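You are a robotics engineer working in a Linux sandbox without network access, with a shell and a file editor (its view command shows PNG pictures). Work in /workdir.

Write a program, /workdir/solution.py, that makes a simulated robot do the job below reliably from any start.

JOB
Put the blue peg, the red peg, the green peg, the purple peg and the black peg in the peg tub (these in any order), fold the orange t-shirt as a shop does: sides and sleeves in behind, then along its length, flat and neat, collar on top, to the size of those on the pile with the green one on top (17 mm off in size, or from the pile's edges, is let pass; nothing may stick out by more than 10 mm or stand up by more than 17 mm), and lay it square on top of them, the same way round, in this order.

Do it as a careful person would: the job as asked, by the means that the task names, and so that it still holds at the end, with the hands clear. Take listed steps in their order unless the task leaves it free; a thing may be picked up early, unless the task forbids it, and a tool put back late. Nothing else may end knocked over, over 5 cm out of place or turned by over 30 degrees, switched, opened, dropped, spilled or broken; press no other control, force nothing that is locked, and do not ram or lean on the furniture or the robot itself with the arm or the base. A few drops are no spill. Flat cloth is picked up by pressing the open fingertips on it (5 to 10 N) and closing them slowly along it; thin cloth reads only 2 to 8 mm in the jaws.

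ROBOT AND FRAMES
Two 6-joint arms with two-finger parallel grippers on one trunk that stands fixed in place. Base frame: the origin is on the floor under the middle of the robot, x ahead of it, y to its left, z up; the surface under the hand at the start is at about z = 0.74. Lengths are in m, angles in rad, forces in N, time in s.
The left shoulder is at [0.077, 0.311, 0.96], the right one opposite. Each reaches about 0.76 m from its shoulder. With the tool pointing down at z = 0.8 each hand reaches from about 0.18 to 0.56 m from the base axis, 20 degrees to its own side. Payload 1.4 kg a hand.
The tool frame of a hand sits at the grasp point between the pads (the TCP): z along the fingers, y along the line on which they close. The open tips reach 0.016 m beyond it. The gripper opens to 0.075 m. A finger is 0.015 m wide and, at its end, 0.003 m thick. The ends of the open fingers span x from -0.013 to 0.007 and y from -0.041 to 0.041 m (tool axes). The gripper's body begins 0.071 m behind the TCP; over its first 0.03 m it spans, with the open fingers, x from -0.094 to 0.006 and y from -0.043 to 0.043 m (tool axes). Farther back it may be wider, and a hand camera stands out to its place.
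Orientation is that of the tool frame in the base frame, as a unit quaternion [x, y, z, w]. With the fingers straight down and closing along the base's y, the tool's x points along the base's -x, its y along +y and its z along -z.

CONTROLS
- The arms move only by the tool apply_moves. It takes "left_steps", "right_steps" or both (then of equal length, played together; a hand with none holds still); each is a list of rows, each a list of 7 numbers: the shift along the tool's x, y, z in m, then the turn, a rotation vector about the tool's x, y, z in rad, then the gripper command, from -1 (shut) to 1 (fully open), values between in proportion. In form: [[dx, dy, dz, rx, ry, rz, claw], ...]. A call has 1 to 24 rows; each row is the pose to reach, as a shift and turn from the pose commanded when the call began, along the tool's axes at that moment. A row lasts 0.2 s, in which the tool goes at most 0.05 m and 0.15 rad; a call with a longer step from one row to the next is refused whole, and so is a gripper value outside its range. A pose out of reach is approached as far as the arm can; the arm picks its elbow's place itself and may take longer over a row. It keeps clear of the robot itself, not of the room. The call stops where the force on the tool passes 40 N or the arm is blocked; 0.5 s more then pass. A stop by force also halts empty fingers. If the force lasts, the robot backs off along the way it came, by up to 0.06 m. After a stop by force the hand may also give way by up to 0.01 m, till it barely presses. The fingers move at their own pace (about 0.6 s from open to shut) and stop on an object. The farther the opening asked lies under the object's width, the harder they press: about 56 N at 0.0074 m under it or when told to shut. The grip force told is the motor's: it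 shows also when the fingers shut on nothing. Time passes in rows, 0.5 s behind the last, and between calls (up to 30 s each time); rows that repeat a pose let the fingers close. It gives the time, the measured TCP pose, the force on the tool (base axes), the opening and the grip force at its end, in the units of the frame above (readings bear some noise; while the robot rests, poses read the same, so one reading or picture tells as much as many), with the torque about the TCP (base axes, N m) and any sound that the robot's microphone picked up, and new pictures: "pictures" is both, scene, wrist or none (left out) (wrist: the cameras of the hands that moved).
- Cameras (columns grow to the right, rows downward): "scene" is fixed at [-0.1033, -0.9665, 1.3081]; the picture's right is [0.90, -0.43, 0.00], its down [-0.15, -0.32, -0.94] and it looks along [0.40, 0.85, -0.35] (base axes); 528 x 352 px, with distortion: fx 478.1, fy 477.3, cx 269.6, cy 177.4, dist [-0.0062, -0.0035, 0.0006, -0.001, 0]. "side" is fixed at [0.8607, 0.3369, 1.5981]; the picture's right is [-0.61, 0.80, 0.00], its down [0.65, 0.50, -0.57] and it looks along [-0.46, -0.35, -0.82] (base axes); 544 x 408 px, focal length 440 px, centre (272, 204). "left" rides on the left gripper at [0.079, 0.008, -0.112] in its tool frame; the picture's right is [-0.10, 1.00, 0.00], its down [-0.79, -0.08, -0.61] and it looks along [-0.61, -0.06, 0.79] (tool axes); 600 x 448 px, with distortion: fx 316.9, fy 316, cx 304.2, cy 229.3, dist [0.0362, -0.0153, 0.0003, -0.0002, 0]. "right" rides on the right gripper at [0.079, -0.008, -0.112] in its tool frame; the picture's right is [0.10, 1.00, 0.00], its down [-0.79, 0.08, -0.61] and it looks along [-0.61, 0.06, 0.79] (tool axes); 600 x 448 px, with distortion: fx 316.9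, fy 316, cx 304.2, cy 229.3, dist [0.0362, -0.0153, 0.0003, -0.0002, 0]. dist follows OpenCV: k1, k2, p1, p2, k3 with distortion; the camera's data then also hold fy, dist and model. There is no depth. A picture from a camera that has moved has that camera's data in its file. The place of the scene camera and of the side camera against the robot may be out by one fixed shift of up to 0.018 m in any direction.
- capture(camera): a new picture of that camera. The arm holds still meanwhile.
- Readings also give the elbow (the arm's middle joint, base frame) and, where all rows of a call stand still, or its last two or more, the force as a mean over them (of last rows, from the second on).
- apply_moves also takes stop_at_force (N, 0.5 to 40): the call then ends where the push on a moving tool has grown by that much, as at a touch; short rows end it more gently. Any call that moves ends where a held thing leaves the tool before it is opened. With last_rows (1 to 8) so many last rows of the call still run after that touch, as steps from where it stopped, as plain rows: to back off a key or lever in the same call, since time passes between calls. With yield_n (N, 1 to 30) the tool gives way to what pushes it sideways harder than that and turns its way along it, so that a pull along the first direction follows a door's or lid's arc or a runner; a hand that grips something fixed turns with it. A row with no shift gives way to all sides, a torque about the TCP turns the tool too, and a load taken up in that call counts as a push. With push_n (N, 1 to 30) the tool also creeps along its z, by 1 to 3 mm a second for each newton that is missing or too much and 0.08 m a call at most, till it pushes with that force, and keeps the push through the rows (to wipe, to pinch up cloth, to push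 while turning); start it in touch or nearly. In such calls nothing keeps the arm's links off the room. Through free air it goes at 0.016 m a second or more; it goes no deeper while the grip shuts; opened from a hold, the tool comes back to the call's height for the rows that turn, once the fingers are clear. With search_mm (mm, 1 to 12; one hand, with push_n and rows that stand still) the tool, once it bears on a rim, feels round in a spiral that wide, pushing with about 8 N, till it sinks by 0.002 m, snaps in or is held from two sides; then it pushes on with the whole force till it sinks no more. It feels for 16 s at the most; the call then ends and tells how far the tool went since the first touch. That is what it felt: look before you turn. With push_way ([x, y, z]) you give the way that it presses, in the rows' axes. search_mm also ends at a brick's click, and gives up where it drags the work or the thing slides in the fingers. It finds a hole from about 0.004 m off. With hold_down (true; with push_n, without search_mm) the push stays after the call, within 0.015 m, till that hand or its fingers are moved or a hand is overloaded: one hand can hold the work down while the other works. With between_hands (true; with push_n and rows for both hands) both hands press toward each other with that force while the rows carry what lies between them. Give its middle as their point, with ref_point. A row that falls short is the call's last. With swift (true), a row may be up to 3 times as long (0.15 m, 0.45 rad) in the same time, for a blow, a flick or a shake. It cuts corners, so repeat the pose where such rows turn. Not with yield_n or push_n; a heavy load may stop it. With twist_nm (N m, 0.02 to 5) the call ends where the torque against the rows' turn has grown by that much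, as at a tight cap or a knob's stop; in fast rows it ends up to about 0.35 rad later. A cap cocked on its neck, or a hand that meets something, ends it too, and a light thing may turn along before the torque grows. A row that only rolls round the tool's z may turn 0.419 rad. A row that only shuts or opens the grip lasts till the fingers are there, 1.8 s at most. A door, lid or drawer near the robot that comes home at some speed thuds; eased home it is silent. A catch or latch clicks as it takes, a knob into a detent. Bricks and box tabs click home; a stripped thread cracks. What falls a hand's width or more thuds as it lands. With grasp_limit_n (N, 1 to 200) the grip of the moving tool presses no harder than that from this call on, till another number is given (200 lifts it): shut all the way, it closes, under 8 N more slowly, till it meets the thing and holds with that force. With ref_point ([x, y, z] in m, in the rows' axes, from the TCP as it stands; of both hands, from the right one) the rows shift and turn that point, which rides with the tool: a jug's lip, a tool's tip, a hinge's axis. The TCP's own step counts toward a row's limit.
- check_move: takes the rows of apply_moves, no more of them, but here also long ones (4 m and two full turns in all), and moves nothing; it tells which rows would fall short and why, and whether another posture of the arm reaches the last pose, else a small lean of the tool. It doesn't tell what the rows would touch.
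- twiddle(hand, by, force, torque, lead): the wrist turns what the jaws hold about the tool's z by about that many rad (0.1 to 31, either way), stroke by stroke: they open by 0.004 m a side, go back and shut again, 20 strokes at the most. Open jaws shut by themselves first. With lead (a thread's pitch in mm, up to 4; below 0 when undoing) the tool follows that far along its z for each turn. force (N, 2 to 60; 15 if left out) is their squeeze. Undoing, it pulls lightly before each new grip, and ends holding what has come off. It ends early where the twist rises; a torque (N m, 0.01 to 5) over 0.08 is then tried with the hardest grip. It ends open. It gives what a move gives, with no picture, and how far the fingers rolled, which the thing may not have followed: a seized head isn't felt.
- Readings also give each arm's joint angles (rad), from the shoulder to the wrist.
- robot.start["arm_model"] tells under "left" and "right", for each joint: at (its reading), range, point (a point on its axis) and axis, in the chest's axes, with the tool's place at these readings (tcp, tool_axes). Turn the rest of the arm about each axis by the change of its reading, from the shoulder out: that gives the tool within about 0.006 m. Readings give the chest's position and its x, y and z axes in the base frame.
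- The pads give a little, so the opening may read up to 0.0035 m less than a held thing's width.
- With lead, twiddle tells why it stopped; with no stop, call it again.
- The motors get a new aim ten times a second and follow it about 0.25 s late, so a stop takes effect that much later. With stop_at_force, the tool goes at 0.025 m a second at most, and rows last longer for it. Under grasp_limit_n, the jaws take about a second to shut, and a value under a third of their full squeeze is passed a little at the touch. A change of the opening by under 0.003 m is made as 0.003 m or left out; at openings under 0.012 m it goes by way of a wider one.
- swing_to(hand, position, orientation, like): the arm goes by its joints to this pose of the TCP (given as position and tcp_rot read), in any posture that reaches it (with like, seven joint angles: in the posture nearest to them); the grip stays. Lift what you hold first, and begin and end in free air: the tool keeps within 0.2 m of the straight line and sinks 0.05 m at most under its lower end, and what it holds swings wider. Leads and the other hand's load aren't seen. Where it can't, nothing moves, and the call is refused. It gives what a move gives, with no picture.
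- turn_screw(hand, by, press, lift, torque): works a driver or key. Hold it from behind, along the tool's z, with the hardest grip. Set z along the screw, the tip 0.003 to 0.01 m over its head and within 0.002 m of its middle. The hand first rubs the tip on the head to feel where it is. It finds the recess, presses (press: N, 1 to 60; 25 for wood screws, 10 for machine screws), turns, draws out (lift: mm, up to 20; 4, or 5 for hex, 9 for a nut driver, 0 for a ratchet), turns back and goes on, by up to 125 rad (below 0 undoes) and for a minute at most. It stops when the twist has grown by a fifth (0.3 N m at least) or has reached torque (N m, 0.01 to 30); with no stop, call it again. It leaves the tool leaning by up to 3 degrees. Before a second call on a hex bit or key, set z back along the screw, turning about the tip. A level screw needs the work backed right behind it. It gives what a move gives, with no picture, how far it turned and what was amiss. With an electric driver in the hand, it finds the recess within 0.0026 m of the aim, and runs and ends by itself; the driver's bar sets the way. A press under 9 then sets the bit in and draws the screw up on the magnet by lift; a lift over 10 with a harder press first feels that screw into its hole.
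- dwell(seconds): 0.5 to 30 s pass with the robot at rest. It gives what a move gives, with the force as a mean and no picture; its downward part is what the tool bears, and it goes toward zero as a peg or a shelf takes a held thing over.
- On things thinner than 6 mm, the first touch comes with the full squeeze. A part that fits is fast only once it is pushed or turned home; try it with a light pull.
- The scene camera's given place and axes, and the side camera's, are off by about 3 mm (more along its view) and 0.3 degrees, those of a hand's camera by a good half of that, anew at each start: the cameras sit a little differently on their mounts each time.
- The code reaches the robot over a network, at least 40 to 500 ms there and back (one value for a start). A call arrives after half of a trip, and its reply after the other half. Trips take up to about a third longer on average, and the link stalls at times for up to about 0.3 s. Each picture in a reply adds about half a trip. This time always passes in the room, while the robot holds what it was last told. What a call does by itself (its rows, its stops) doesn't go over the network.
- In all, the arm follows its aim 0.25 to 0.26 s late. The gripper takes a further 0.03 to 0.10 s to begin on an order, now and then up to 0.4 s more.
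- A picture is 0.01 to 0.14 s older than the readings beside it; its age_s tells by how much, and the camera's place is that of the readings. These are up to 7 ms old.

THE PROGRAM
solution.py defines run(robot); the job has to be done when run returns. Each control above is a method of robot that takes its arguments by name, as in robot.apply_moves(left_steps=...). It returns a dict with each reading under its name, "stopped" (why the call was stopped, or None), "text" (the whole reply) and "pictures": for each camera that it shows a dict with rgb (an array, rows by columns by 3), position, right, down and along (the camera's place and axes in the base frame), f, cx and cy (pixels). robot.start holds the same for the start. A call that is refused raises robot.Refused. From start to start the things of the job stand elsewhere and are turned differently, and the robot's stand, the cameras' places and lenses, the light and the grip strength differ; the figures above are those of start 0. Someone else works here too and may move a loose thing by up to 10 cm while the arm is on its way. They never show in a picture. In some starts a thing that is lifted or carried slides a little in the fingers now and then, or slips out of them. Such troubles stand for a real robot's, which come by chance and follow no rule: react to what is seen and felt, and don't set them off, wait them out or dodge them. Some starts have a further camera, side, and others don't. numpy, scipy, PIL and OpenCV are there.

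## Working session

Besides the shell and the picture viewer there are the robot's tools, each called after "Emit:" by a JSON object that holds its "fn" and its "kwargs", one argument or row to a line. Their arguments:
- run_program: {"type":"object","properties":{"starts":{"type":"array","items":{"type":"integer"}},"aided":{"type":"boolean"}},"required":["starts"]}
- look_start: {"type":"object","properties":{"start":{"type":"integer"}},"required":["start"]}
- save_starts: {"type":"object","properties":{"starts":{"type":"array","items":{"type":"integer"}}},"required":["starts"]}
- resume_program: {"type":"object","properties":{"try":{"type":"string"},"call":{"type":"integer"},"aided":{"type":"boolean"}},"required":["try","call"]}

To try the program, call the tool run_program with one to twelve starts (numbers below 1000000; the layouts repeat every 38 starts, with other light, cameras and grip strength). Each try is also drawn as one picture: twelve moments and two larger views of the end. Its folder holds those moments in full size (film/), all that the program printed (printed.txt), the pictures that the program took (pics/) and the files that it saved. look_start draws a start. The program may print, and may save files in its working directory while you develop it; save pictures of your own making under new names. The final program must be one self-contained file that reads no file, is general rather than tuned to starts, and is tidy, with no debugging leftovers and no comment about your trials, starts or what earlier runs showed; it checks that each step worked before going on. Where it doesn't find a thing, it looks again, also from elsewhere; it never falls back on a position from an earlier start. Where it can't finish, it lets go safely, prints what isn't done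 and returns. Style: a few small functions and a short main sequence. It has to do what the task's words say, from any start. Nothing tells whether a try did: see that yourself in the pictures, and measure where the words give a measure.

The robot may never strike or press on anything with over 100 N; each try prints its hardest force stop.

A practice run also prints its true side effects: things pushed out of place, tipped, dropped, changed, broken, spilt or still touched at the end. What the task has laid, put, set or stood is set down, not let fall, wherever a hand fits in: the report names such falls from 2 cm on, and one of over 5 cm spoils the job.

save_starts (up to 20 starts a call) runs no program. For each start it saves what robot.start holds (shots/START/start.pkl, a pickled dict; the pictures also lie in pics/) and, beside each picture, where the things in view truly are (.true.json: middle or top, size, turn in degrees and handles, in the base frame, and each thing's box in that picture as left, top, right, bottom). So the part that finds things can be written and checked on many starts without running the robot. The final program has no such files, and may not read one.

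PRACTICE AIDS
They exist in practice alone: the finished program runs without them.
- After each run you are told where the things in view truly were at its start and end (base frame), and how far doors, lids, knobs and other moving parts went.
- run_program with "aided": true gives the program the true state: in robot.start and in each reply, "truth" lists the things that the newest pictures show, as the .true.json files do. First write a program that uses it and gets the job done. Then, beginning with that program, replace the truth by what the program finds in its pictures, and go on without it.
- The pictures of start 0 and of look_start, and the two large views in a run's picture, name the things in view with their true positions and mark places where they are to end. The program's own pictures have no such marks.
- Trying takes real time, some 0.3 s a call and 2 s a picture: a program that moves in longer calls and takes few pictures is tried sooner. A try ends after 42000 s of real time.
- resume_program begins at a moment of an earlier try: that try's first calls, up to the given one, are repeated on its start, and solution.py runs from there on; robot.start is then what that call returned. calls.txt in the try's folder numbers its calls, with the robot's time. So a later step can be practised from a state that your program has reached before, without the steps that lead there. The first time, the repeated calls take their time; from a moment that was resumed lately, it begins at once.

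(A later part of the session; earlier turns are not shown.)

```bash
cd /workdir; cat src/c_cloth.py | head -420
```

```text
# ---------------------------------------------------------------- handling cloth

PACKET = np.array([0.229, 0.189])
PILE_TOP = TABLE + 0.042
NARROW = 0.016                                  # with this opening the fingers hide little of a picture
BESIDE = 0.007                                  # how far beside an edge the outer fingertip is set down
THIN, THICK = 0.034, 0.042                      # openings for pinching an edge of the shirt, and the fold across it


def retry(step, times=3):
    """Repeats a step that fails."""
    for _ in range(times - 1):
        try:
            return step()
        except Failed as e:
            note(None, "RETRY", e)
    return step()


def stance(arm, p, yaw, side=0, tilt=0, least=-25):
    """The hand's orientation nearest to a wanted one (in degrees) with which it reaches a place and the air above it."""
    options = [(abs(t - tilt - 1) + 2 * abs(turn) + 1.5 * abs(lean), t, turn, lean)
               for t, turn, lean in product(range(least, 56, 5), (0, -12, 12, -25, 25), (0, -10, 10, -20, 20, -35, 35))]
    for _, t, turn, lean in sorted(options):
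        R = pointing(yaw + rad(turn), rad(t), rad(side + lean))
        if arm.reaches(p, R) and arm.reaches(p + 0.02 * UP - 0.02 * R[:, 2], R):
            return R
    raise Failed(f"the place {np.round(p[:2], 2)} is out of the {arm.name} arm's reach")


def hover(rig, arm, p, R, z):
    """The shirt's outline, taken to lie at the height z, from just above a place that the hand is going to touch."""
    rig.go(arm, p + 0.03 * UP - 0.03 * R[:, 2], R, OPEN)
    pic = rig.look(arm)
    return pic.ground(pic.cloth, z)


def touch(rig, hands, gap, press, rise):
    """Sets the open fingertips of one hand or both down from a small height and presses them on."""
    for arm, (p, R) in hands.items():
        if np.linalg.norm(arm.goal()[0] - p) > 0.12:
            rig.go(arm, p + (rise + 0.015) * UP - 0.02 * R[:, 2], R, gap)
    for arm, (p, R) in hands.items():
        arm.line(p + rise * UP, R, gap, pace=0.02)
    rig.settle(*hands)
    for arm, (p, R) in hands.items():
        arm.line(p, R, pace=0.008).stay(press=press)
    rig.play()
    for arm in hands:
        note(rig, "touch", arm=arm, snap=len(hands) > 1)


def holding(arms, least=0.0008):
    return all(least < arm.opening < 0.015 for arm in arms)


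def let_go(rig, arms, onward, gap=0.02, sweep=0.025):
    """Opens the fingers and strokes what they held flat."""
    for arm in arms:
        p = arm.goal()[0]
        arm.line(p + 0.004 * onward, gap=gap).line(p + 0.008 * onward).line(p + sweep * onward + 0.006 * UP, pace=0.01)
        arm.line(p + (sweep + 0.005) * onward + 0.04 * UP)
    rig.play()


def put_down(rig):
    """Lowers whatever the hands still hold, and opens them."""
    for arm in rig.arms:
        p = arm.goal()[0]
        if arm.gap == 0 and arm.opening > 0.0008:
            tops = [box[2] for box in rig.obstacles.values() if box[2] < TRAVEL and box_distance(at(p, 0)[None], *box)[0] < 0.03]
            with suppress(Failed):
                arm.line(at(p, max([TABLE, *tops]) + 0.02), pace=0.015)
    rig.play()
    for arm in rig.arms:
        if arm.gap == 0:
            arm.stay(3, gap=0.04)
    rig.play()


def pinch(rig, hands, inward, gap, rise, least):
    """Pinches edges up: one fingertip goes down beside the edge and closes on the other, which holds the cloth."""
    across = {arm: at(R[:, 1], 0) * np.sign(R[:, 1] @ inward) for arm, (_, R) in hands.items()}
    inner = {arm: edge + (gap - BESIDE) * across[arm] for arm, (edge, _) in hands.items()}
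    touch(rig, {arm: (inner[arm] - gap / 2 * across[arm], hands[arm][1]) for arm in hands}, gap, 4.0, rise)
    for i, width in enumerate([*np.linspace(gap, 0.013, int((gap - 0.013) / 0.007) + 2)[1:], 0, 0, 0]):
        for arm in hands:
            arm.step(inner[arm] - max(width / 2, 0.002) * across[arm], hands[arm][1], width, 4.0 - 0.4 * (i % 2))
    done = rig.play()
    for arm in hands:
        note(rig, "shut", arm=arm, snap=len(hands) > 1)
    if not (done and holding(hands, least)):
        let_go(rig, hands, -inward)
        raise Failed("the shirt could not be pinched")


def drag(rig, start, end, spot, z, press):
    """Presses the open fingertips on a spot of a thing and slides that from one pose to another; gives the pose aimed at."""
    arm, turn, options = rig.right, end[2] - start[2], []
    first, last = placed(start, spot, z), placed(end, spot, z)

    def tilts(p, yaw):
        return [t for t in rad(sorted(range(-25, 56, 5), key=abs))
                if arm.reaches(p, pointing(yaw, t)) and arm.reaches(p + 0.03 * UP, pointing(yaw, t))]

    for off in rad(np.arange(-60, 61, 12)):
        yaw = (arm.bearing(first) + arm.bearing(last) - turn) / 2 + off
        options += [(abs(a) + abs(b) + 0.1 * abs(off), yaw, a, b) for a, b in product(tilts(first, yaw)[:1], tilts(last, yaw + turn)[:1])]
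    if abs(turn) > 1 and min(options, default=[1])[0] > 0.6:
        return drag(rig, start, np.r_[end[:2], start[2] + turn / 3], spot, z, press)
    if not options:
        raise Failed(f"the way from {np.round(start[:2], 2)} to {np.round(end[:2], 2)} is out of reach")
    _, yaw, a, b = min(options)
    touch(rig, {arm: (first, pointing(yaw, a))}, OPEN, press, 0.016 if z < TABLE + 0.01 else 0.03)
    for s in np.linspace(0, 1, int(max(np.linalg.norm(last - first) / 0.012, abs(turn) / 0.08)) + 2)[1:]:
        arm.step(placed(start + s * (end - start), spot, z), pointing(yaw + 1.025 * s * turn, a + s * (b - a)), press=press)
    arm.stay(press=0.9 * press)
    rig.play()
    note(rig, "dragged", last - arm.pose()[0], arm=arm)
    here = at(arm.pose()[0], z)
    arm.line(here).line(here + 0.03 * UP)
    rig.play()
    return end


class Hold:
    """Both hands pinch the end of the folded shirt that lies away from its collar."""

    def __init__(self, rig, pose, outline, gap):
        self.rig, self.grips, self.offsets = rig, {}, {}
        end, ahead, hands = np.percentile(outline[:, 0], 3), heading(pose[2]), {}

        def grip(points, side):
            v = edge_at(points, end + 0.05, side) - 0.022
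            return median(points[(np.abs(side * points[:, 1] - v) < 0.012) & (np.abs(points[:, 0] - end) < 0.04), 0]), side * v

        for arm in (rig.right, rig.left):
            side = self.side(arm, pose)
            u, v = grip(outline, side)
            p = placed(pose, (u, v), TABLE + 0.001)
            R = self.facing(arm, p + 0.012 * ahead, pose, 4)
            seen = placed(pose, grip(local(pose, hover(rig, arm, p + 0.012 * ahead + 0.01 * UP, R, TABLE + 0.005)), side), p[2])
            note(rig, "grip", arm.name, np.array([u, v]), "offset", seen - p)
            if np.linalg.norm(seen - p) > 0.025:
                raise Failed("the shirt has moved")
            self.grips[arm], self.offsets[arm], hands[arm] = (u + gap - BESIDE, side * v), seen - p, (seen, R)
        self.u = np.mean([u for u, _ in self.grips.values()])
        pinch(rig, hands, ahead, gap, 0.028, 0.002)

    @staticmethod
    def side(arm, frame):
        return arm.side * np.sign(np.cos(frame[2]))

    def facing(self, arm, p, frame, lean):
        """The hand points to the shirt's middle line, leaning out of the other hand's way."""
        side = self.side(arm, frame)
        return stance(arm, p, frame[2] - side * np.pi / 2, side * lean, 25, 25)

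    def poses(self, frame, u, z, slope):
        """The hands' poses at a place along a frame and a height, with the cloth hanging from them at a slope in degrees."""
        cos, sin = heading(rad(slope))[:2]
        places = {arm: placed(frame, (u + (depth - self.u) * cos, self.side(arm, frame) * v), z - (depth - self.u) * sin) + self.offsets[arm]
                  for arm, (depth, v) in self.grips.items()}
        return {arm: (p, self.facing(arm, p, frame, 5 + 17 * cos)) for arm, p in places.items()}

    def reaches(self, frame, *way):
        with suppress(Failed):
            return self.poses(frame, *way)

    def carry(self, frame, *ways, again=True):
        """Takes the hands through some (place along a frame, height, slope)."""
        for way in ways:
            ends = self.poses(frame, *way)
            count = int(max(np.linalg.norm(p - arm.goal()[0]) for arm, (p, _) in ends.items()) / 0.016) + 1
            for arm, (p, R) in ends.items():
                p0, R0 = arm.goal()
                for s in np.arange(1, count + 1) / count:
                    arm.step(p0 + s * (p - p0), blend(R0, R, s))
        done = self.rig.play()
        for arm in self.grips:
            note(self.rig, "carried", done, arm=arm, snap=True)
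        if not holding(self.grips):
            raise Failed("the shirt slipped out of a hand")
        if not done and again:
            self.carry(frame, ways[-1], again=False)

    def lift(self, frame, *way):
        """Lifts the end a little; if it slips, puts it back."""
        low = {arm: arm.goal() for arm in self.grips}
        try:
            self.carry(frame, way)
        except Failed:
            for arm, (p, R) in low.items():
                arm.line(p + 0.005 * UP, R, pace=0.015)
            let_go(self.rig, self.grips, -heading(frame[2]))
            raise


# ---------------------------------------------------------------- folding the shirt

ALONG, LINES = (0.02, 0.34), (0.082, 0.088)     # the side folds: distances from the hem, and from the middle line
RIM_POINTS = np.vstack([np.linspace(a, b, int(np.linalg.norm(b - a) / 0.005) + 2) for a, b in zip(OUTLINE, np.roll(OUTLINE, -1, 0))])


def see_shirt(rig, shirt, known):
    """The shirt's pose, found by a known part of its outline, and its whole outline in that frame."""
    rig.park(rig.left)
    for _ in range(3):
        pics = [rig.overlook(rig.right, placed(shirt, (0.22, 0.11 * side)), 0.39, -side * rad(75), NARROW) for side in (1, -1)]
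        points = np.vstack([pic.ground(pic.cloth, TABLE + 0.004) for pic in pics])
        before, shirt = shirt, align(known, points, shirt)
        note(rig, "shirt", shirt, shirt - before, pics=pics)
        if np.linalg.norm(shirt[:2] - before[:2]) < 0.04:
            break
    return shirt, local(shirt, points)


def bring_near(rig, shirt, outline, edge, too_far):
    """Slides the shirt, as far as there is room, till it is within easy reach; gives its new pose, or None if it stays."""
    rim = placed(shirt, outline[::15])
    hem = min(rim[:, 0])

    def room(shift):
        return min(box_distance(rim + shift, *rig.obstacles[name]).min() for name in ("pile", "tub"))

    def cost(shift):
        overhang = max(min(edge + 0.01, hem), 0.245) - hem - shift[0]
        return (max(too_far(shift), 0) + 0.2 * np.linalg.norm(shift) + 0.015 * shift.any()
                + 3 * max(overhang, 0) + 3 * max(least - room(shift), 0))

    least = min(0.04, room(0))
    shift = min((np.array([x, y, 0]) / 100 for x, y in product(range(-12, 10), range(-14, 21))), key=cost)
    note(rig, "slide", shift, "edge", edge, "room", room(0), room(shift), "far", too_far(0 * shift), too_far(shift))
    if not shift.any():
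        return None
    right, left = edge_at(outline, 0.13, -1), edge_at(outline, 0.13, 1)
    way = local((0, 0, shirt[2]), shift / np.linalg.norm(shift))
    lead = min(0.15, ((left + right) / 2 - 0.06) / (abs(way[1]) + 1e-6))
    return drag(rig, shirt, shirt + shift, (0.23, 0.4 * (left - right)) + lead * way, CLOTH, 3.0)


def fold_corner(rig, shirt, side, guess, corner, lines, least):
    """Pinches the outline near a guess and lays it over the fold line, as the given corner of the open shirt or as it lies."""
    arm, inward = rig.right, -side * heading(shirt[2] + np.pi / 2)
    outward, within, along, lands, slack = ((135, 0.04, 0.02, 0.02, 0.01) if guess[0] < 0.07 else
                                            (76, 0.035 if corner is None else 0.07, -0.003, -0.011, 0.006))
    guess = placed(shirt, np.multiply(guess, [1, side]), CLOTH)
    points = hover(rig, arm, guess, stance(arm, guess + 0.015 * inward, shirt[2], -4 * side), CLOTH)
    points = points[np.linalg.norm(points - guess, axis=1) < within]
    if len(points) < 10:
        raise Failed("a corner of the shirt is not where it should be")
    seen = points[np.argsort(points @ heading(shirt[2] + side * rad(outward)))[-3:]].mean(0)
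    corner = local(shirt, seen) * [1, side] if corner is None else corner
    line = np.interp(corner[0], ALONG, lines)
    note(rig, "corner", side, corner, "line", line, "off", local(shirt, seen) - local(shirt, guess))
    place = at(seen, TABLE + 0.001) + along * heading(shirt[2])
    R0 = stance(arm, place + 0.012 * inward, shirt[2], -4 * side)
    pinch(rig, {arm: (place, R0)}, inward, THIN, 0.016, least)
    start, flap = arm.goal()[0], max(corner[1] + BESIDE - THIN - line, 0.015)
    end = placed(shirt, (corner[0] + lands, side * (line - flap + slack)), TABLE + (0.02 if side > 0 and flap > 0.1 else 0.012))
    R1 = stance(arm, end, shirt[2], 15 * side)
    for a in np.linspace(0, np.pi, int(np.linalg.norm(end - start) / 0.015) + 2)[1:]:
        share = 0.3 * (1 - np.cos(a)) + 0.4 * a / np.pi
        arm.line(start + share * (end - start) + 0.7 * flap * np.sin(a) * UP, blend(R0, R1, share))
    if not rig.play() and holding([arm]):
        arm.line(end, R1, pace=0.015)
        rig.play()
    note(rig, "laid", arm=arm)
    let_go(rig, [arm], inward)


def sticking_out(outline, side, lines):
    """What is left to fold on one side, as (where it lies, which corner of the open shirt it is, if known)."""
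    points = outline * [1, side]
    out = points[points[:, 1] > np.interp(points[:, 0], ALONG, lines) + 0.03]
    sleeve = out[out[:, 0] > 0.2]
    if len(out) < 15:
        return []
    if (np.linalg.norm(out - HALF[0], axis=1) < 0.015).any() and (sleeve[:, 1] > 0.22).any():
        return [(HALF[0], HALF[0]), ((0.295, 0.245), HALF[3])]
    tip = sleeve[sleeve[:, 1].argmax()] if len(sleeve) > 15 else out[(out @ [-0.4, 1]).argmax()]
    return [(tip, HALF[0] if tip[0] < 0.07 else HALF[3] if tip[1] > 0.2 else None)]


def fold_side(rig, shirt, outline, side, edge):
    """Folds one side and its sleeve in, then whatever still sticks out; the second side makes up the width."""
    lines, sleeves = np.array(LINES), [(0.32, 0.25), (0.32, 0.25 * side)]
    known = RIM_POINTS[RIM_POINTS[:, 1] > -0.04] if side < 0 else outline[outline[:, 1] < 0.06]
    moved = bring_near(rig, shirt, outline, edge, lambda shift: max(rig.right.span(p + shift) for p in placed(shirt, sleeves)) - 0.63)
    if moved is not None:
        shirt, outline = see_shirt(rig, moved, known)
    if side > 0:
        off = np.array([edge_at(outline, 0.07, -1), edge_at(outline, 0.31, -1)]) - lines + [0, 0.003]
        lines -= np.clip(0.65 * off, -0.015, 0.012)
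        note(rig, "right edge off", off)
    for attempt in range(7):
        jobs = sticking_out(outline, side, lines)
        if not jobs:
            return shirt, outline
        try:
            for job in jobs:
                fold_corner(rig, shirt, side, *job, lines, 0.0015 if attempt < 2 else 0.0008)
        except Failed as e:
            note(rig, "RETRY", e)
        shirt, outline = see_shirt(rig, shirt, known)
    raise Failed("a side of the shirt would not stay folded in")


def centred(shirt, outline):
    """The frame along the middle of the shirt with its sides folded, and the outline in it."""
    stations = np.array([0.04, 0.13, 0.22, 0.31, 0.39])
    right, left = (np.array([edge_at(outline, u, side) for u in stations]) for side in (-1, 1))
    slope, middle = np.polyfit(stations, (left - right) / 2, 1)
    note(None, "strip", right, left, "length", np.percentile(outline[:, 0], [3, 99.5]))
    return np.r_[placed(shirt, (0, middle))[:2], shirt[2] + slope], local((0, middle, slope), outline)


def fold_length(rig, strip, outline, edge):
    """Lifts the hem with both hands, which draws the shirt nearer, and lays it on the shoulders; gives the packet's rough pose."""
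    fold = max(edge + 0.04, 0.27)
    moved = bring_near(rig, strip, outline, edge, lambda shift: rig.left.span((fold + 0.17, strip[1] + shift[1] + 0.07)) - 0.58)

    def take():
        pose, rim = centred(*see_shirt(rig, strip if moved is None else moved, outline))
        hold = Hold(rig, pose, rim, THIN)
        hold.lift(pose, hold.u + 0.015, TABLE + 0.07, 60)
        return pose, rim, hold

    strip, outline, hold = retry(take)
    back = hold.u + fold - 0.04 - strip[0]
    hold.carry(strip, (back, TABLE + 0.27, 85))
    hold.carry(strip, (back + 0.015, TABLE + 0.19, 95), (back + 0.08, TABLE + 0.168, 115), (back + 0.14, TABLE + 0.12, 140))
    pic = rig.look(rig.right)
    guess = np.r_[placed(strip, (fold - 0.22 - strip[0], 0))[:2], strip[2]]
    base = align(outline[(outline[:, 0] > 0.3) & (outline[:, 1] < 0.07)], pic.ground(pic.cloth, TABLE + 0.004) - hold.offsets[rig.right], guess, 0.02)
    note(rig, "base", local(guess, placed(base, (0.4, 0))) - (0.4, 0), base[2] - guess[2], pics=[pic])
    end = 0.445 - hold.u
    hold.carry(np.r_[placed(base, (0, 0.003))[:2], base[2]], (end - 0.02, TABLE + 0.055, 165), (end, TABLE + 0.025, 180))
    rig.settle(*rig.arms, within=0.004)
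    let_go(rig, rig.arms, heading(base[2]))
    return np.r_[placed(base, (0.34, 0))[:2], base[2]]


def fold_shirt(rig, shirt):
    """Folds the sides in and the hem up; gives the folded shirt's pose and the table's near edge."""
    find_pile(rig, placed(shirt, [(0.17, -0.42), (0.17, -0.55), (0.0, -0.45), (0.33, -0.45)]))
    shirt, outline = see_shirt(rig, shirt, RIM_POINTS)
    edge = table_edge(rig.overlook(rig.right, shirt, 0.35, rad(-80)), shirt)
    for side in (-1, 1):
        shirt, outline = fold_side(rig, shirt, outline, side, edge)
    save(rig, "strip", shirt=shirt, outline=outline, edge=edge)
    packet, size, _ = see_packet(rig, fold_length(rig, shirt, outline, edge), TABLE)
    if np.abs(size - PACKET).max() > 0.04:
        raise Failed(f"the folded shirt measures {np.round(size, 3)} m")
    return packet, edge


# ---------------------------------------------------------------- onto the pile

AROUND = np.array([[0, 0.2, 0], [0, -0.2, 0], [0.15, 0, 0]])


def find_pile(rig, places):
    """The pose of the pile's top shirt, from straight above it."""
    def see(pic):
        patch = max(pic.blobs("green", 1500), key=len, default=None)
        if patch is not None and see_pile(pic) is None:
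            pic = rig.overlook(rig.right, pic.ground(patch, PILE_TOP).mean(0), 0.4, -np.pi / 2, NARROW)
        return see_pile(pic)

    rig.obstacles.pop("pile", None)
    pile = search(rig, rig.right, "pile with the green t-shirt", see, places)
    again = see_pile(rig.overlook(rig.right, pile, 0.4, pile[2] - np.pi / 2, NARROW))
    pile = pile if again is None else again
    rig.obstacles["pile"] = pile, PACKET, PILE_TOP
    note(rig, "pile", pile, truth="green")
    return pile


def see_packet(rig, guess, z):
    """Pose (middle, heading to the collar), size and outline of the folded shirt that lies on the height z."""
    rig.park(rig.left)
    for _ in range(3):
        pic = rig.overlook(rig.right, guess, 0.355 + z - TABLE, wrap(guess[2], np.pi) + (np.pi / 2 if z == TABLE else -np.pi / 2), NARROW)
        if len(pic.cloth) < 100:
            pic = search(rig, rig.right, "folded shirt", lambda pic: pic if len(pic.cloth) > 100 else None, guess + AROUND)
        box = fit_box(pic, pic.cloth[::2], z + np.array([0.004, 0.016]))
        points = pic.ground(pic.cloth, z + 0.012)
        before, (guess, size) = guess, frame_round(points, guess[2] + wrap(box[0][2] - guess[2], np.pi / 2))
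        note(rig, "packet", guess, size, "fit", box[1], box[2], pics=[pic], truth="orange")
        if np.linalg.norm(guess[:2] - before[:2]) < 0.025:
            break
    return guess, size, local(guess, points)


def move_to(rig, see, pose, goal, z, press):
    """Slides a folded thing, with the fingertips pressed on it at the height z, till it is seen near a goal."""
    for attempt in range(4):
        way, turn = local(goal, pose), abs(pose[2] - goal[2])
        if np.linalg.norm(way) < 0.02 + 0.004 * attempt and turn < 0.2 + 0.03 * attempt:
            return pose
        lead = 0.04 * (z > TABLE + 0.03 and np.linalg.norm(way) > 0.1)
        pose = see(drag(rig, pose, goal, -lead * way / np.linalg.norm(way), z, press))
    if np.linalg.norm(pose[:2] - goal[:2]) > 0.04 or abs(pose[2] - goal[2]) > rad(22):
        raise Failed(f"a folded shirt could not be slid to {np.round(goal[:2], 2)}")
    return pose


BENDS = np.arange(-3, 3.1, 0.75)[:, None]       # curvatures along which two fingertips can steer the pile
STRIDES = 0.012 * np.arange(45)
SIDES = np.array([1, -1j])[:, None, None]       # which way its near and its left side are pushed; the plane is taken as complex
SPOTS = -SIDES * (PACKET[:, None, None] / 2 + 0.013j * BENDS)        # where they are pushed for each bend


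def arcs(arm, place, yaw, edge, spare):
    """Where pushes take the pile, by side, bend and stride: its places (NaN if out of reach) and headings."""
    yaw = np.asarray(yaw)[..., None, None, None] + BENDS * STRIDES * np.abs(SIDES)
    ahead = SIDES * np.exp(1j * yaw)
```

```bash
cd /workdir; sed -n 420,600p src/c_cloth.py; cat src/d_main.py; cat dev/harness.py dev/x11.py dev/v.py dev/v1.py dev/v2.py dev/h7.py
```

```text
    ahead = SIDES * np.exp(1j * yaw)
    place = np.asarray(place)[..., None, None, None] + STRIDES[1] * (np.cumsum(ahead, -1) - ahead)
    spot = place + SPOTS * np.exp(1j * yaw)
    out, camera = spot - complex(*arm.points[0, :2]), spot - 0.2 * ahead
    fits = np.abs(out) + spare < 0.505 + 0.175 * np.maximum(np.cos(np.angle(out / ahead)), -0.3)
    fits &= (spot.real - spare > edge + 0.04) & ((camera.real - spare > 0.2) | (camera.imag + spare < -0.56))
    return np.where(np.logical_and.accumulate(fits, -1) | (STRIDES == 0), place, np.nan), yaw


def steer(arm, pile, home, edge):
    """The first of the two pushes that take the pile nearest to its home: its way, its spot and the pile's poses."""
    def miss(place, yaw):
        return np.hypot(np.abs(place - complex(*home[:2])), 0.1 * (yaw - home[2]))

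    places, yaws = arcs(arm, complex(*pile[:2]), pile[2], edge, 0)
    effort = (0.01 + 0.1 * SIDES.real + 0.005 * BENDS ** 2) * STRIDES
    cost = miss(*arcs(arm, places, yaws, edge, 0.035)) + 1.5 * effort + 0.004 * (STRIDES > 0)
    cost = np.nan_to_num(cost, nan=9).min((3, 4, 5)) + effort + (STRIDES < 0.02)
    side, bend, last = np.unravel_index(cost.argmin(), cost.shape)
    path = np.c_[places[side, bend].real, places[side, bend].imag, yaws[side, bend]][:min(last + 1, 18)]
    if cost.min() < miss(complex(*pile[:2]), pile[2]):
        return SIDES[side, 0, 0], SPOTS[side, bend, 0], path
    return None


def push(rig, way, spot, path, height):
    """Pushes a side of the pile with the open fingertips, as far along a path as the hand gets; gives the pose aimed at."""
    arm = rig.right
    rig.obstacles.pop("pile", None)

    def poses(flip, tilt):
        stops = [(path[0], spot - 0.05 * way, 0.03), (path[0], spot - 0.025 * way, 0), *((pose, spot - 0.004 * way, 0) for pose in path)]
        hands = [(placed(pose, (c.real, c.imag), TABLE + height + up), pointing(pose[2] + np.angle(flip * way), rad(tilt)))
                 for pose, c, up in stops]
        return list(takewhile(lambda hand: arm.reaches(*hand), hands))

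    hands = max(poses(-1, -30), poses(-1, -15), poses(1, 45), key=len)
    note(rig, "push", np.angle(way), np.array([spot.real, spot.imag]), path[0], "to", path[max(len(hands) - 3, 0)], "of", len(path), len(hands) - 2)
    if len(hands) < 4:
        return path[0]
    rig.go(arm, *hands[0], OPEN)
    arm.line(*hands[1], pace=0.015)
    rig.settle(arm, within=0.003)
    for p, R in hands[2:]:
        arm.line(p, R, pace=0.015)
    arm.stay()
    rig.play()
    note(rig, "pushed", arm=arm, snap=True)
    arm.line(at(arm.pose()[0], p[2] + 0.015) - 0.025 * heading(path[len(hands) - 3, 2] + np.angle(way)))
    rig.play()
    return path[len(hands) - 3]


def push_back(rig, see, pile, home, edge):
    """Pushes the pile back to where it lay; gives its pose."""
    for attempt in range(8):
        note(rig, "home", local(pile, home), np.degrees(pile[2] - home[2]))
        there = np.linalg.norm(pile[:2] - home[:2]) < 0.016 + 0.002 * attempt and abs(pile[2] - home[2]) < 0.3
        plan = None if there else steer(rig.right, pile, home, edge)
        if plan is None:
            break
        pile = see(push(rig, *plan, 0.014 + 0.001 * attempt))
    return pile


def work_places(rig, edge):
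    """Poses side by side for the folded shirt, turned round, and for the pile, in which both hands reach them."""
    def cost(p):
        room = box_distance(at(p, TABLE)[None], *rig.obstacles["tub"])[0]
        return p[0] - p[1] + 5 * max(0.16 - room, 0) + 5 * max(rig.right.span(p) - 0.46, 0)

    x, y = min(np.array(list(product(max(edge + 0.1, 0.335) + np.arange(0, 0.06, 0.01), np.arange(-0.2, 0.01, 0.01)))), key=cost)
    return np.array([x, y, np.pi]), np.array([max(edge + 0.105, 0.385), y - 0.228, 0.05])


def pile_offsets(rig, pile):
    """How far each hand has to go from where it reckons, to put its corner of the shirt on the pile's corner."""
    offsets = {}
    for arm in rig.arms:
        p = placed(pile, (-0.09, arm.side * 0.07), PILE_TOP + 0.035)
        rig.go(arm, p, stance(arm, p, pile[2] - arm.side * np.pi / 2, arm.side * 15, 25, 25), OPEN)
        pic = rig.look(arm)
        points = local(pile, pic.ground(max(pic.blobs("green", 1500), key=len, default=[]), TABLE + 0.03))
        u = median(points[(np.abs(arm.side * points[:, 1] - 0.06) < 0.015) & (points[:, 0] < -0.07), 0])
        offsets[arm] = np.array([u + 0.108, arm.side * (edge_at(points, -0.06, arm.side) - 0.09)])
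        note(rig, "probe", arm.name, offsets[arm])
        if np.linalg.norm(offsets[arm]) > 0.03:
            raise Failed("the pile has moved")
    common = np.mean([u for u, _ in offsets.values()])
    return {arm: placed((0, 0, pile[2]), (0.3 * u + 0.55 * common + 0.0015 * arm.side - 0.002, v + 0.003 * arm.side - 0.0045), 0)
            for arm, (u, v) in offsets.items()}


def lay_on_pile(rig, packet, pile, offsets):
    """Lifts the folded shirt by its fold and lays it on the pile, collar end first."""
    def take():
        pose, size, outline = see_packet(rig, packet, TABLE)
        hold = Hold(rig, pose, outline, THICK)
        hold.lift(pose, hold.u + 0.003, TABLE + 0.05, 30)
        return pose, size[0] / 2, hold

    packet, half, hold = retry(take)
    hang = half - hold.u + 0.005
    top = PILE_TOP + hang + 0.03
    hold.carry(packet, (-0.02, top, 90))
    hold.offsets = offsets
    far = next((u for u in half + np.arange(0.04, -0.2, -0.02) if hold.reaches(pile, u, top, 80)), 0)
    note(rig, "far", far - half)
    hold.carry(pile, (far, top, 80), (far - 0.01, top - 0.055, 75))
    hold.carry(pile, (half - 0.07, PILE_TOP + 0.6 * hang, 50), (hold.u + 0.03, PILE_TOP + 0.05, 20), (hold.u, PILE_TOP + 0.022, 0))
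    rig.settle(*rig.arms)
    note(rig, "down", arm=rig.left)
    note(rig, "down", arm=rig.right)
    let_go(rig, rig.arms, -heading(pile[2]), 0.025, 0.04)


def stack(rig, packet, edge):
    """Brings the pile within reach of both hands, lays the folded shirt over onto it, and pushes it back."""
    turned, near = work_places(rig, edge)
    packet = move_to(rig, lambda guess: see_packet(rig, guess, TABLE)[0], packet, turned, TABLE + 0.015, 5.5)
    home = pile = find_pile(rig, [rig.obstacles["pile"][0]])

    def see(guess):
        return see_packet(rig, guess, PILE_TOP)[0] if covered else find_pile(rig, [guess, home])

    covered = False
    try:
        pile = move_to(rig, see, pile, near, PILE_TOP - 0.003, 6.5)
        try:
            offsets = pile_offsets(rig, pile)
        except Failed:
            rig.park(rig.left)
            pile = move_to(rig, see, see(pile), near, PILE_TOP - 0.003, 6.5)
            offsets = pile_offsets(rig, pile)
        save(rig, "near", packet=packet, pile=pile, home=home)
        lay_on_pile(rig, packet, pile, offsets)
        covered = True
        packet, size, outline = see_packet(rig, pile, PILE_TOP)
        note(rig, "LAID", local(pile, packet), np.degrees(packet[2] - pile[2]), size)
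        save(rig, "laid", packet=packet, pile=pile, home=home)
    finally:
        put_down(rig)
        rig.park(rig.left)
        end = push_back(rig, see, pile if covered else see(pile), home, edge)
    edges = np.abs(np.percentile(local(pile, placed(packet, outline)), [1, 99], axis=0)) - PACKET / 2
    if max(np.abs(edges).max(), np.abs(size - PACKET).max()) > 0.017:
        raise Failed(f"the shirt measures {np.round(size, 3)} m and lies up to {np.abs(edges).max():.3f} m off the pile's edges")
    if np.linalg.norm(end[:2] - home[:2]) > 0.05 or abs(end[2] - home[2]) > rad(30):
        raise Failed("the pile is not back in its place")


# ---------------------------------------------------------------- the job

def run(robot):
    rig = Rig(robot)
    to_do = ["put the pegs in the tub", "fold the t-shirt", "lay it square on the pile"]
    try:
        rig.park(rig.left)
        shirt = find_shirt(rig)
        clear_pegs(rig, shirt)
        to_do.pop(0)
        packet, edge = fold_shirt(rig, shirt)
        save(rig, "packet", packet=packet, edge=edge)
        to_do.pop(0)
        stack(rig, packet, edge)
    except (Failed, robot.Refused) as reason:
        note(rig, "NOT DONE", to_do, reason)
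        print(f"Not done: {'; '.join(to_do)} ({reason}).")
    with suppress(Failed, robot.Refused):
        put_down(rig)
        for arm in rig.arms:
            rig.park(arm)


# ---------------------------------------------------------------- development harness
import os, pickle, time, traceback
np.set_printoptions(precision=4, suppress=True, linewidth=200)
T0 = time.time()
def say(*a):
    with open('dev.txt', 'a') as f:
        print('[%5.1f|%4.0f]' % (Spy.t, time.time() - T0), *[round(float(x), 4) if isinstance(x, (float, np.floating)) else x for x in a], file=f)
class Spy:
    t = 0.0
    def __init__(s, robot):
        Spy.me = s; s.r = robot; s.start = robot.start; s.Refused = robot.Refused; s.n = 0; s.log = []; s.truth = robot.start.get('truth'); s.last = robot.start
    def __getattr__(s, name):
        f = getattr(s.r, name)
        def call(**kw):
            r = f(**kw); s.n += 1
            Spy.t = r.get('t', Spy.t); s.truth = r.get('truth', s.truth)
            if 'left_opening' in r: s.last = r
            if r.get('stopped'): say('STOPPED', s.n, r['stopped'][:90])
            elif 'out of reach' in r.get('text', ''): say('SHORT', s.n, r['text'].split('as the arm can:')[-1].split('\n')[0][:100])
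            s.log.append((name, dict(kw), {k: v for k, v in r.items() if k != 'pictures'}))
            return r
        return call
def start_no():
    import re
    m = re.search(r'start(\d+)', os.getcwd()); return int(m.group(1)) if m else 0
SNAP = [0]
def ortho(pic, z=0.745, x=(0.12, 0.84), y=(-0.9, 0.15), res=0.0015):
    X, Y = np.meshgrid(np.arange(x[1], x[0], -res), np.arange(y[1], y[0], -res), indexing='ij')
    G = np.stack([X, Y, np.full(X.shape, z)], -1)
    return np.nan_to_num(np.dstack([pic.sample(pic.colour[..., k], G) for k in (2, 1, 0)]) * 215).clip(0, 255).astype(np.uint8)
def keep(im, tag):
    SNAP[0] += 1; cv2.imwrite('s%02d_%s.jpg' % (SNAP[0], tag), im, [1, 93])
def note(rig, tag, *a, arm=None, snap=False, pics=(), truth=None):
    r = Spy.me
    for t in (r.truth or []) if truth else []:
        if truth + ' t-shirt' in t['name']: a += ('TRUE', t['centre'][:2], t.get('yaw', ''))
    if arm:
        p, R = arm.pose(); g, G = arm.goal(); h = arm.name
        a += ('err', ((p - g) * 1000).round(1), 'tilt %.0f' % np.degrees(np.arccos(-R[2, 2])), 'Fz', r.last[h + '_contact_force'][2], 'open', arm.opening, 'grip', r.last[h + '_gripper_force'])
    if pics and r.truth:
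        a += tuple('top %.3f' % t['top_z'] for t in r.truth if 'orange' in t['name'])
    say('#%d' % r.n, tag, *a)
    if snap: keep(r.capture(camera=arm.name)['pictures'][arm.name]['rgb'][..., ::-1], tag)
    for p in pics: keep((p.colour[..., ::-1] * 215).clip(0, 255).astype(np.uint8), tag)
def run(robot):
    spy = Spy(robot)
    try:
        experiment(spy)
    except Exception:
        say([l for l in traceback.format_exc().split('\n') if l.startswith('Failed')], traceback.format_exc()[-700:]); print(traceback.format_exc()[-200:])
    finally:
        pickle.dump((robot.start, spy.log), open('log.pkl', 'wb'))
def save(rig, tag, **kw):
    """State for a later resume."""
    arms = {a.name: {k: v for k, v in a.__dict__.items() if k != 'obstacles'} for a in rig.arms}
    pickle.dump((rig.robot.n, arms, rig.obstacles, kw), open(tag + '.pkl', 'wb')); say('saved', tag, 'call', rig.robot.n)
def restore(robot, run, tag):
    n, arms, obstacles, kw = pickle.load(open('/workdir/runs/%s/%s.pkl' % (run, tag), 'rb'))
    rig = Rig.__new__(Rig); rig.robot, rig.obstacles, rig.arms = robot, obstacles, []
    for name in ('left', 'right'):
        a = Arm.__new__(Arm); a.__dict__.update(arms[name]); a.obstacles = obstacles; rig.arms.append(a)
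    rig.left, rig.right = rig.arms; robot.n = n
    robot.last = [r for _, _, r in pickle.load(open('/workdir/runs/%s/log.pkl' % run, 'rb'))[1][:n] if 'left_opening' in r][-1]
    return rig, kw

def experiment(robot):
    say(time.ctime())
    job(robot)
    say('FINISHED')
"""Helpers: load a run with its calibration; ortho views."""
import re
exec(open('/workdir/src/a_arm.py').read()+open('/workdir/src/b_see.py').read())
exec(open('/workdir/dev/ld.py').read())
class Run:
    def __init__(s,name):
        s.d=glob.glob('/workdir/runs/'+name)[-1]; s.name=s.d.split('/')[-1].replace('start','')
        s.st,s.arms,s.pics,s.log=load_run(s.d); s.txt=open(s.d+'/dev.txt').read()
        f=glob.glob(s.d+'/strip.pkl')+glob.glob(s.d+'/found.pkl')
        if f:
            A=pickle.load(open(f[0],'rb'))[1]
            for h,a in s.arms.items(): a.errors,a.shift=A[h]['errors'],A[h]['shift']
    def lines(s,tag):
        out=[]
        for l in s.txt.split('\n'):
            m=re.match(r'\[.*?\] #(\d+) '+tag+r'\b(.*)',l)
            if m: out.append((int(m.group(1)),[float(x) for x in re.findall(r'-?\d+\.\d*(?:e-?\d+)?',m.group(2))]))
        return out
    def pic(s,call,hand='right'):
        return [p for p in s.pics if p.call<=call and p.arm.name==hand][-1]
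    def truth(s,call,name):
        for _,_,r in s.log[:call][::-1]:
            for t in r.get('truth') or []:
                if name in t['name']: return t
def view(pic,pose,z,half=(0.16,0.14),res=0.001,box=None):
    U,V=np.meshgrid(np.arange(half[0],-half[0],-res),np.arange(half[1],-half[1],-res),indexing='ij')
    Gd=placed(pose,np.stack([U,V],-1),z); hid=pic.hidden; pic.__dict__['hidden']=np.zeros_like(hid)
    im=np.nan_to_num(np.dstack([pic.sample(pic.colour[...,k],Gd) for k in (2,1,0)])*215).clip(0,255).astype(np.uint8); pic.__dict__['hidden']=hid
    if box is not None:
        for g,col in ((0,(255,0,0)),(0.01,(0,0,255))):
            cv2.rectangle(im,(int((half[1]-box[1]/2-g)/res),int((half[0]-box[0]/2-g)/res)),(int((half[1]+box[1]/2+g)/res),int((half[0]+box[0]/2+g)/res)),col,1)
    return im
exec(open('/workdir/dev/v.py').read())
F=[];L=[]
for d in sys.argv[1:]:
    r=Run(d); P=r.lines('packet'); laid=r.lines('LAID')
    if not laid: continue
    pile=[v for c,v in r.lines('pile') if c<laid[0][0]][-1][:3]; before=[x for x in P if x[0]<laid[0][0]][-1]
    F+=[view(r.pic(P[0][0]),P[0][1][:3],0.752,box=(0.229,0.189)),view(r.pic(before[0]),before[1][:3],0.752,box=(0.229,0.189)),view(r.pic(laid[0][0]),pile,0.792,box=(0.229,0.189))]
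    L+=[r.name+' folded',r.name+' turned',r.name+' laid']
mont(F,6,'/workdir/dev/a.png',1,L)
exec(open('/workdir/dev/v.py').read())
F=[];L=[]
for d in sys.argv[2:]:
    d=glob.glob('/workdir/runs/'+d)[-1]; f=sorted(glob.glob(d+'/s*.jpg'))
    idx=[i for i,x in enumerate(f) if 'touch' in x]
    k=idx[0] if sys.argv[1]=='hem' else [i for i in idx if i>[j for j,x in enumerate(f) if 'packet' in x][0]][0]
    sel=[f[k+j] for j in ((1,0,3,2,5,4,7,6,10,9) if sys.argv[1]=='hem' else (1,0,3,2,5,4,7,6,9,8))]
    F+=sel; L+=[d[-2:]+' '+x.split('/')[-1][:-4]+(' L','  R')[j%2] for j,x in enumerate(sel)]
mont(F,4,'/workdir/dev/a.png',0.72,L)
exec(open('/workdir/dev/v.py').read())
ST=np.array([-0.085,-0.06,0.05,0.08])
def edges(pts,side):
    out=[]
    for u in ST:
        v=side*pts[np.abs(pts[:,0]-u)<0.012,1]; v=v[(v>0.05)&(v<0.14)]
        out.append(np.median(v) if len(v) else np.nan)
    return np.array(out)
def ang(O):
    m=(edges(O,1)-edges(O,-1))/2; k=np.isfinite(m); return np.degrees(np.polyfit(ST[k],m[k],1)[0]) if k.sum()>1 else np.nan
def fold(O):
    f=O[(O[:,0]<-0.08)&(np.abs(O[:,1])<0.065)]; return -np.degrees(np.polyfit(f[:,1],f[:,0],1)[0])
rows=[]
for d in sorted(glob.glob('/workdir/runs/'+sys.argv[1])):
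    r=Run(d.split('/')[-1])
    if not r.lines('LAID'): continue
    c,l=r.lines('LAID')[0]; pc=r.lines('probe')[0][0]; pile=np.array([v for k,v in r.lines('pile') if k<c][-1][:3])
    g=[v for k,v in r.lines('grip (?:right|left)') if pc<k<c][-2:]; kc,pk=[(k,v) for k,v in r.lines('packet') if pc<k<c-8][-1]
    o=r.pic(c); O=local(pile,o.ground(o.cloth,0.794)); b=r.pic(kc); B=local(pk[:3],b.ground(b.cloth,0.752))
    pr={h:r.lines('probe '+h)[-1][1] for h in('right','left')}
    sh=[v for k,v in r.lines('shut') if pc<k<c][-2:]; to=[v for k,v in r.lines('touch') if pc<k<c][-2:]; dn=[v for k,v in r.lines('down') if pc<k<c][-2:]
    sp=abs(g[0][1]-g[1][1]); D=lambda a,b:np.degrees((a-b)/sp)
    low,high=np.percentile(O,[0.5,99.5],axis=0)
    rows.append([ang(O),fold(O),ang(B),fold(B),D(g[0][0],g[1][0]),D(g[0][2],g[1][2]),D(pr['right'][0],pr['left'][0]),D(to[0][0],to[1][0])/1e3,D(sh[0][0],sh[1][0])/1e3,D(dn[1][0],dn[0][0])/1e3,sh[0][-2]*1e3,sh[1][-2]*1e3,np.degrees(pile[2]),np.degrees(wrap(pk[2]-np.pi))])
    print(r.name[4:].ljust(4),np.round(rows[-1],1),'over',(np.r_[-low-[.1145,.0945],high-[.1145,.0945]]*1e3).round(),'w',((edges(O,1)+edges(O,-1))*1e3).round(),r.truth(c,'orange')['top_z'])
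print('laid side, laid fold | before side, fold | grip, hover, probe, touch, shut, down | openR openL | pile packet   over: near right far left')
R=np.array(rows); print(np.nanmean(R,0).round(1)); print(np.nanstd(R,0).round(1)); k=np.isfinite(R).all(1); print(np.corrcoef(R[k].T)[:2].round(2))
```

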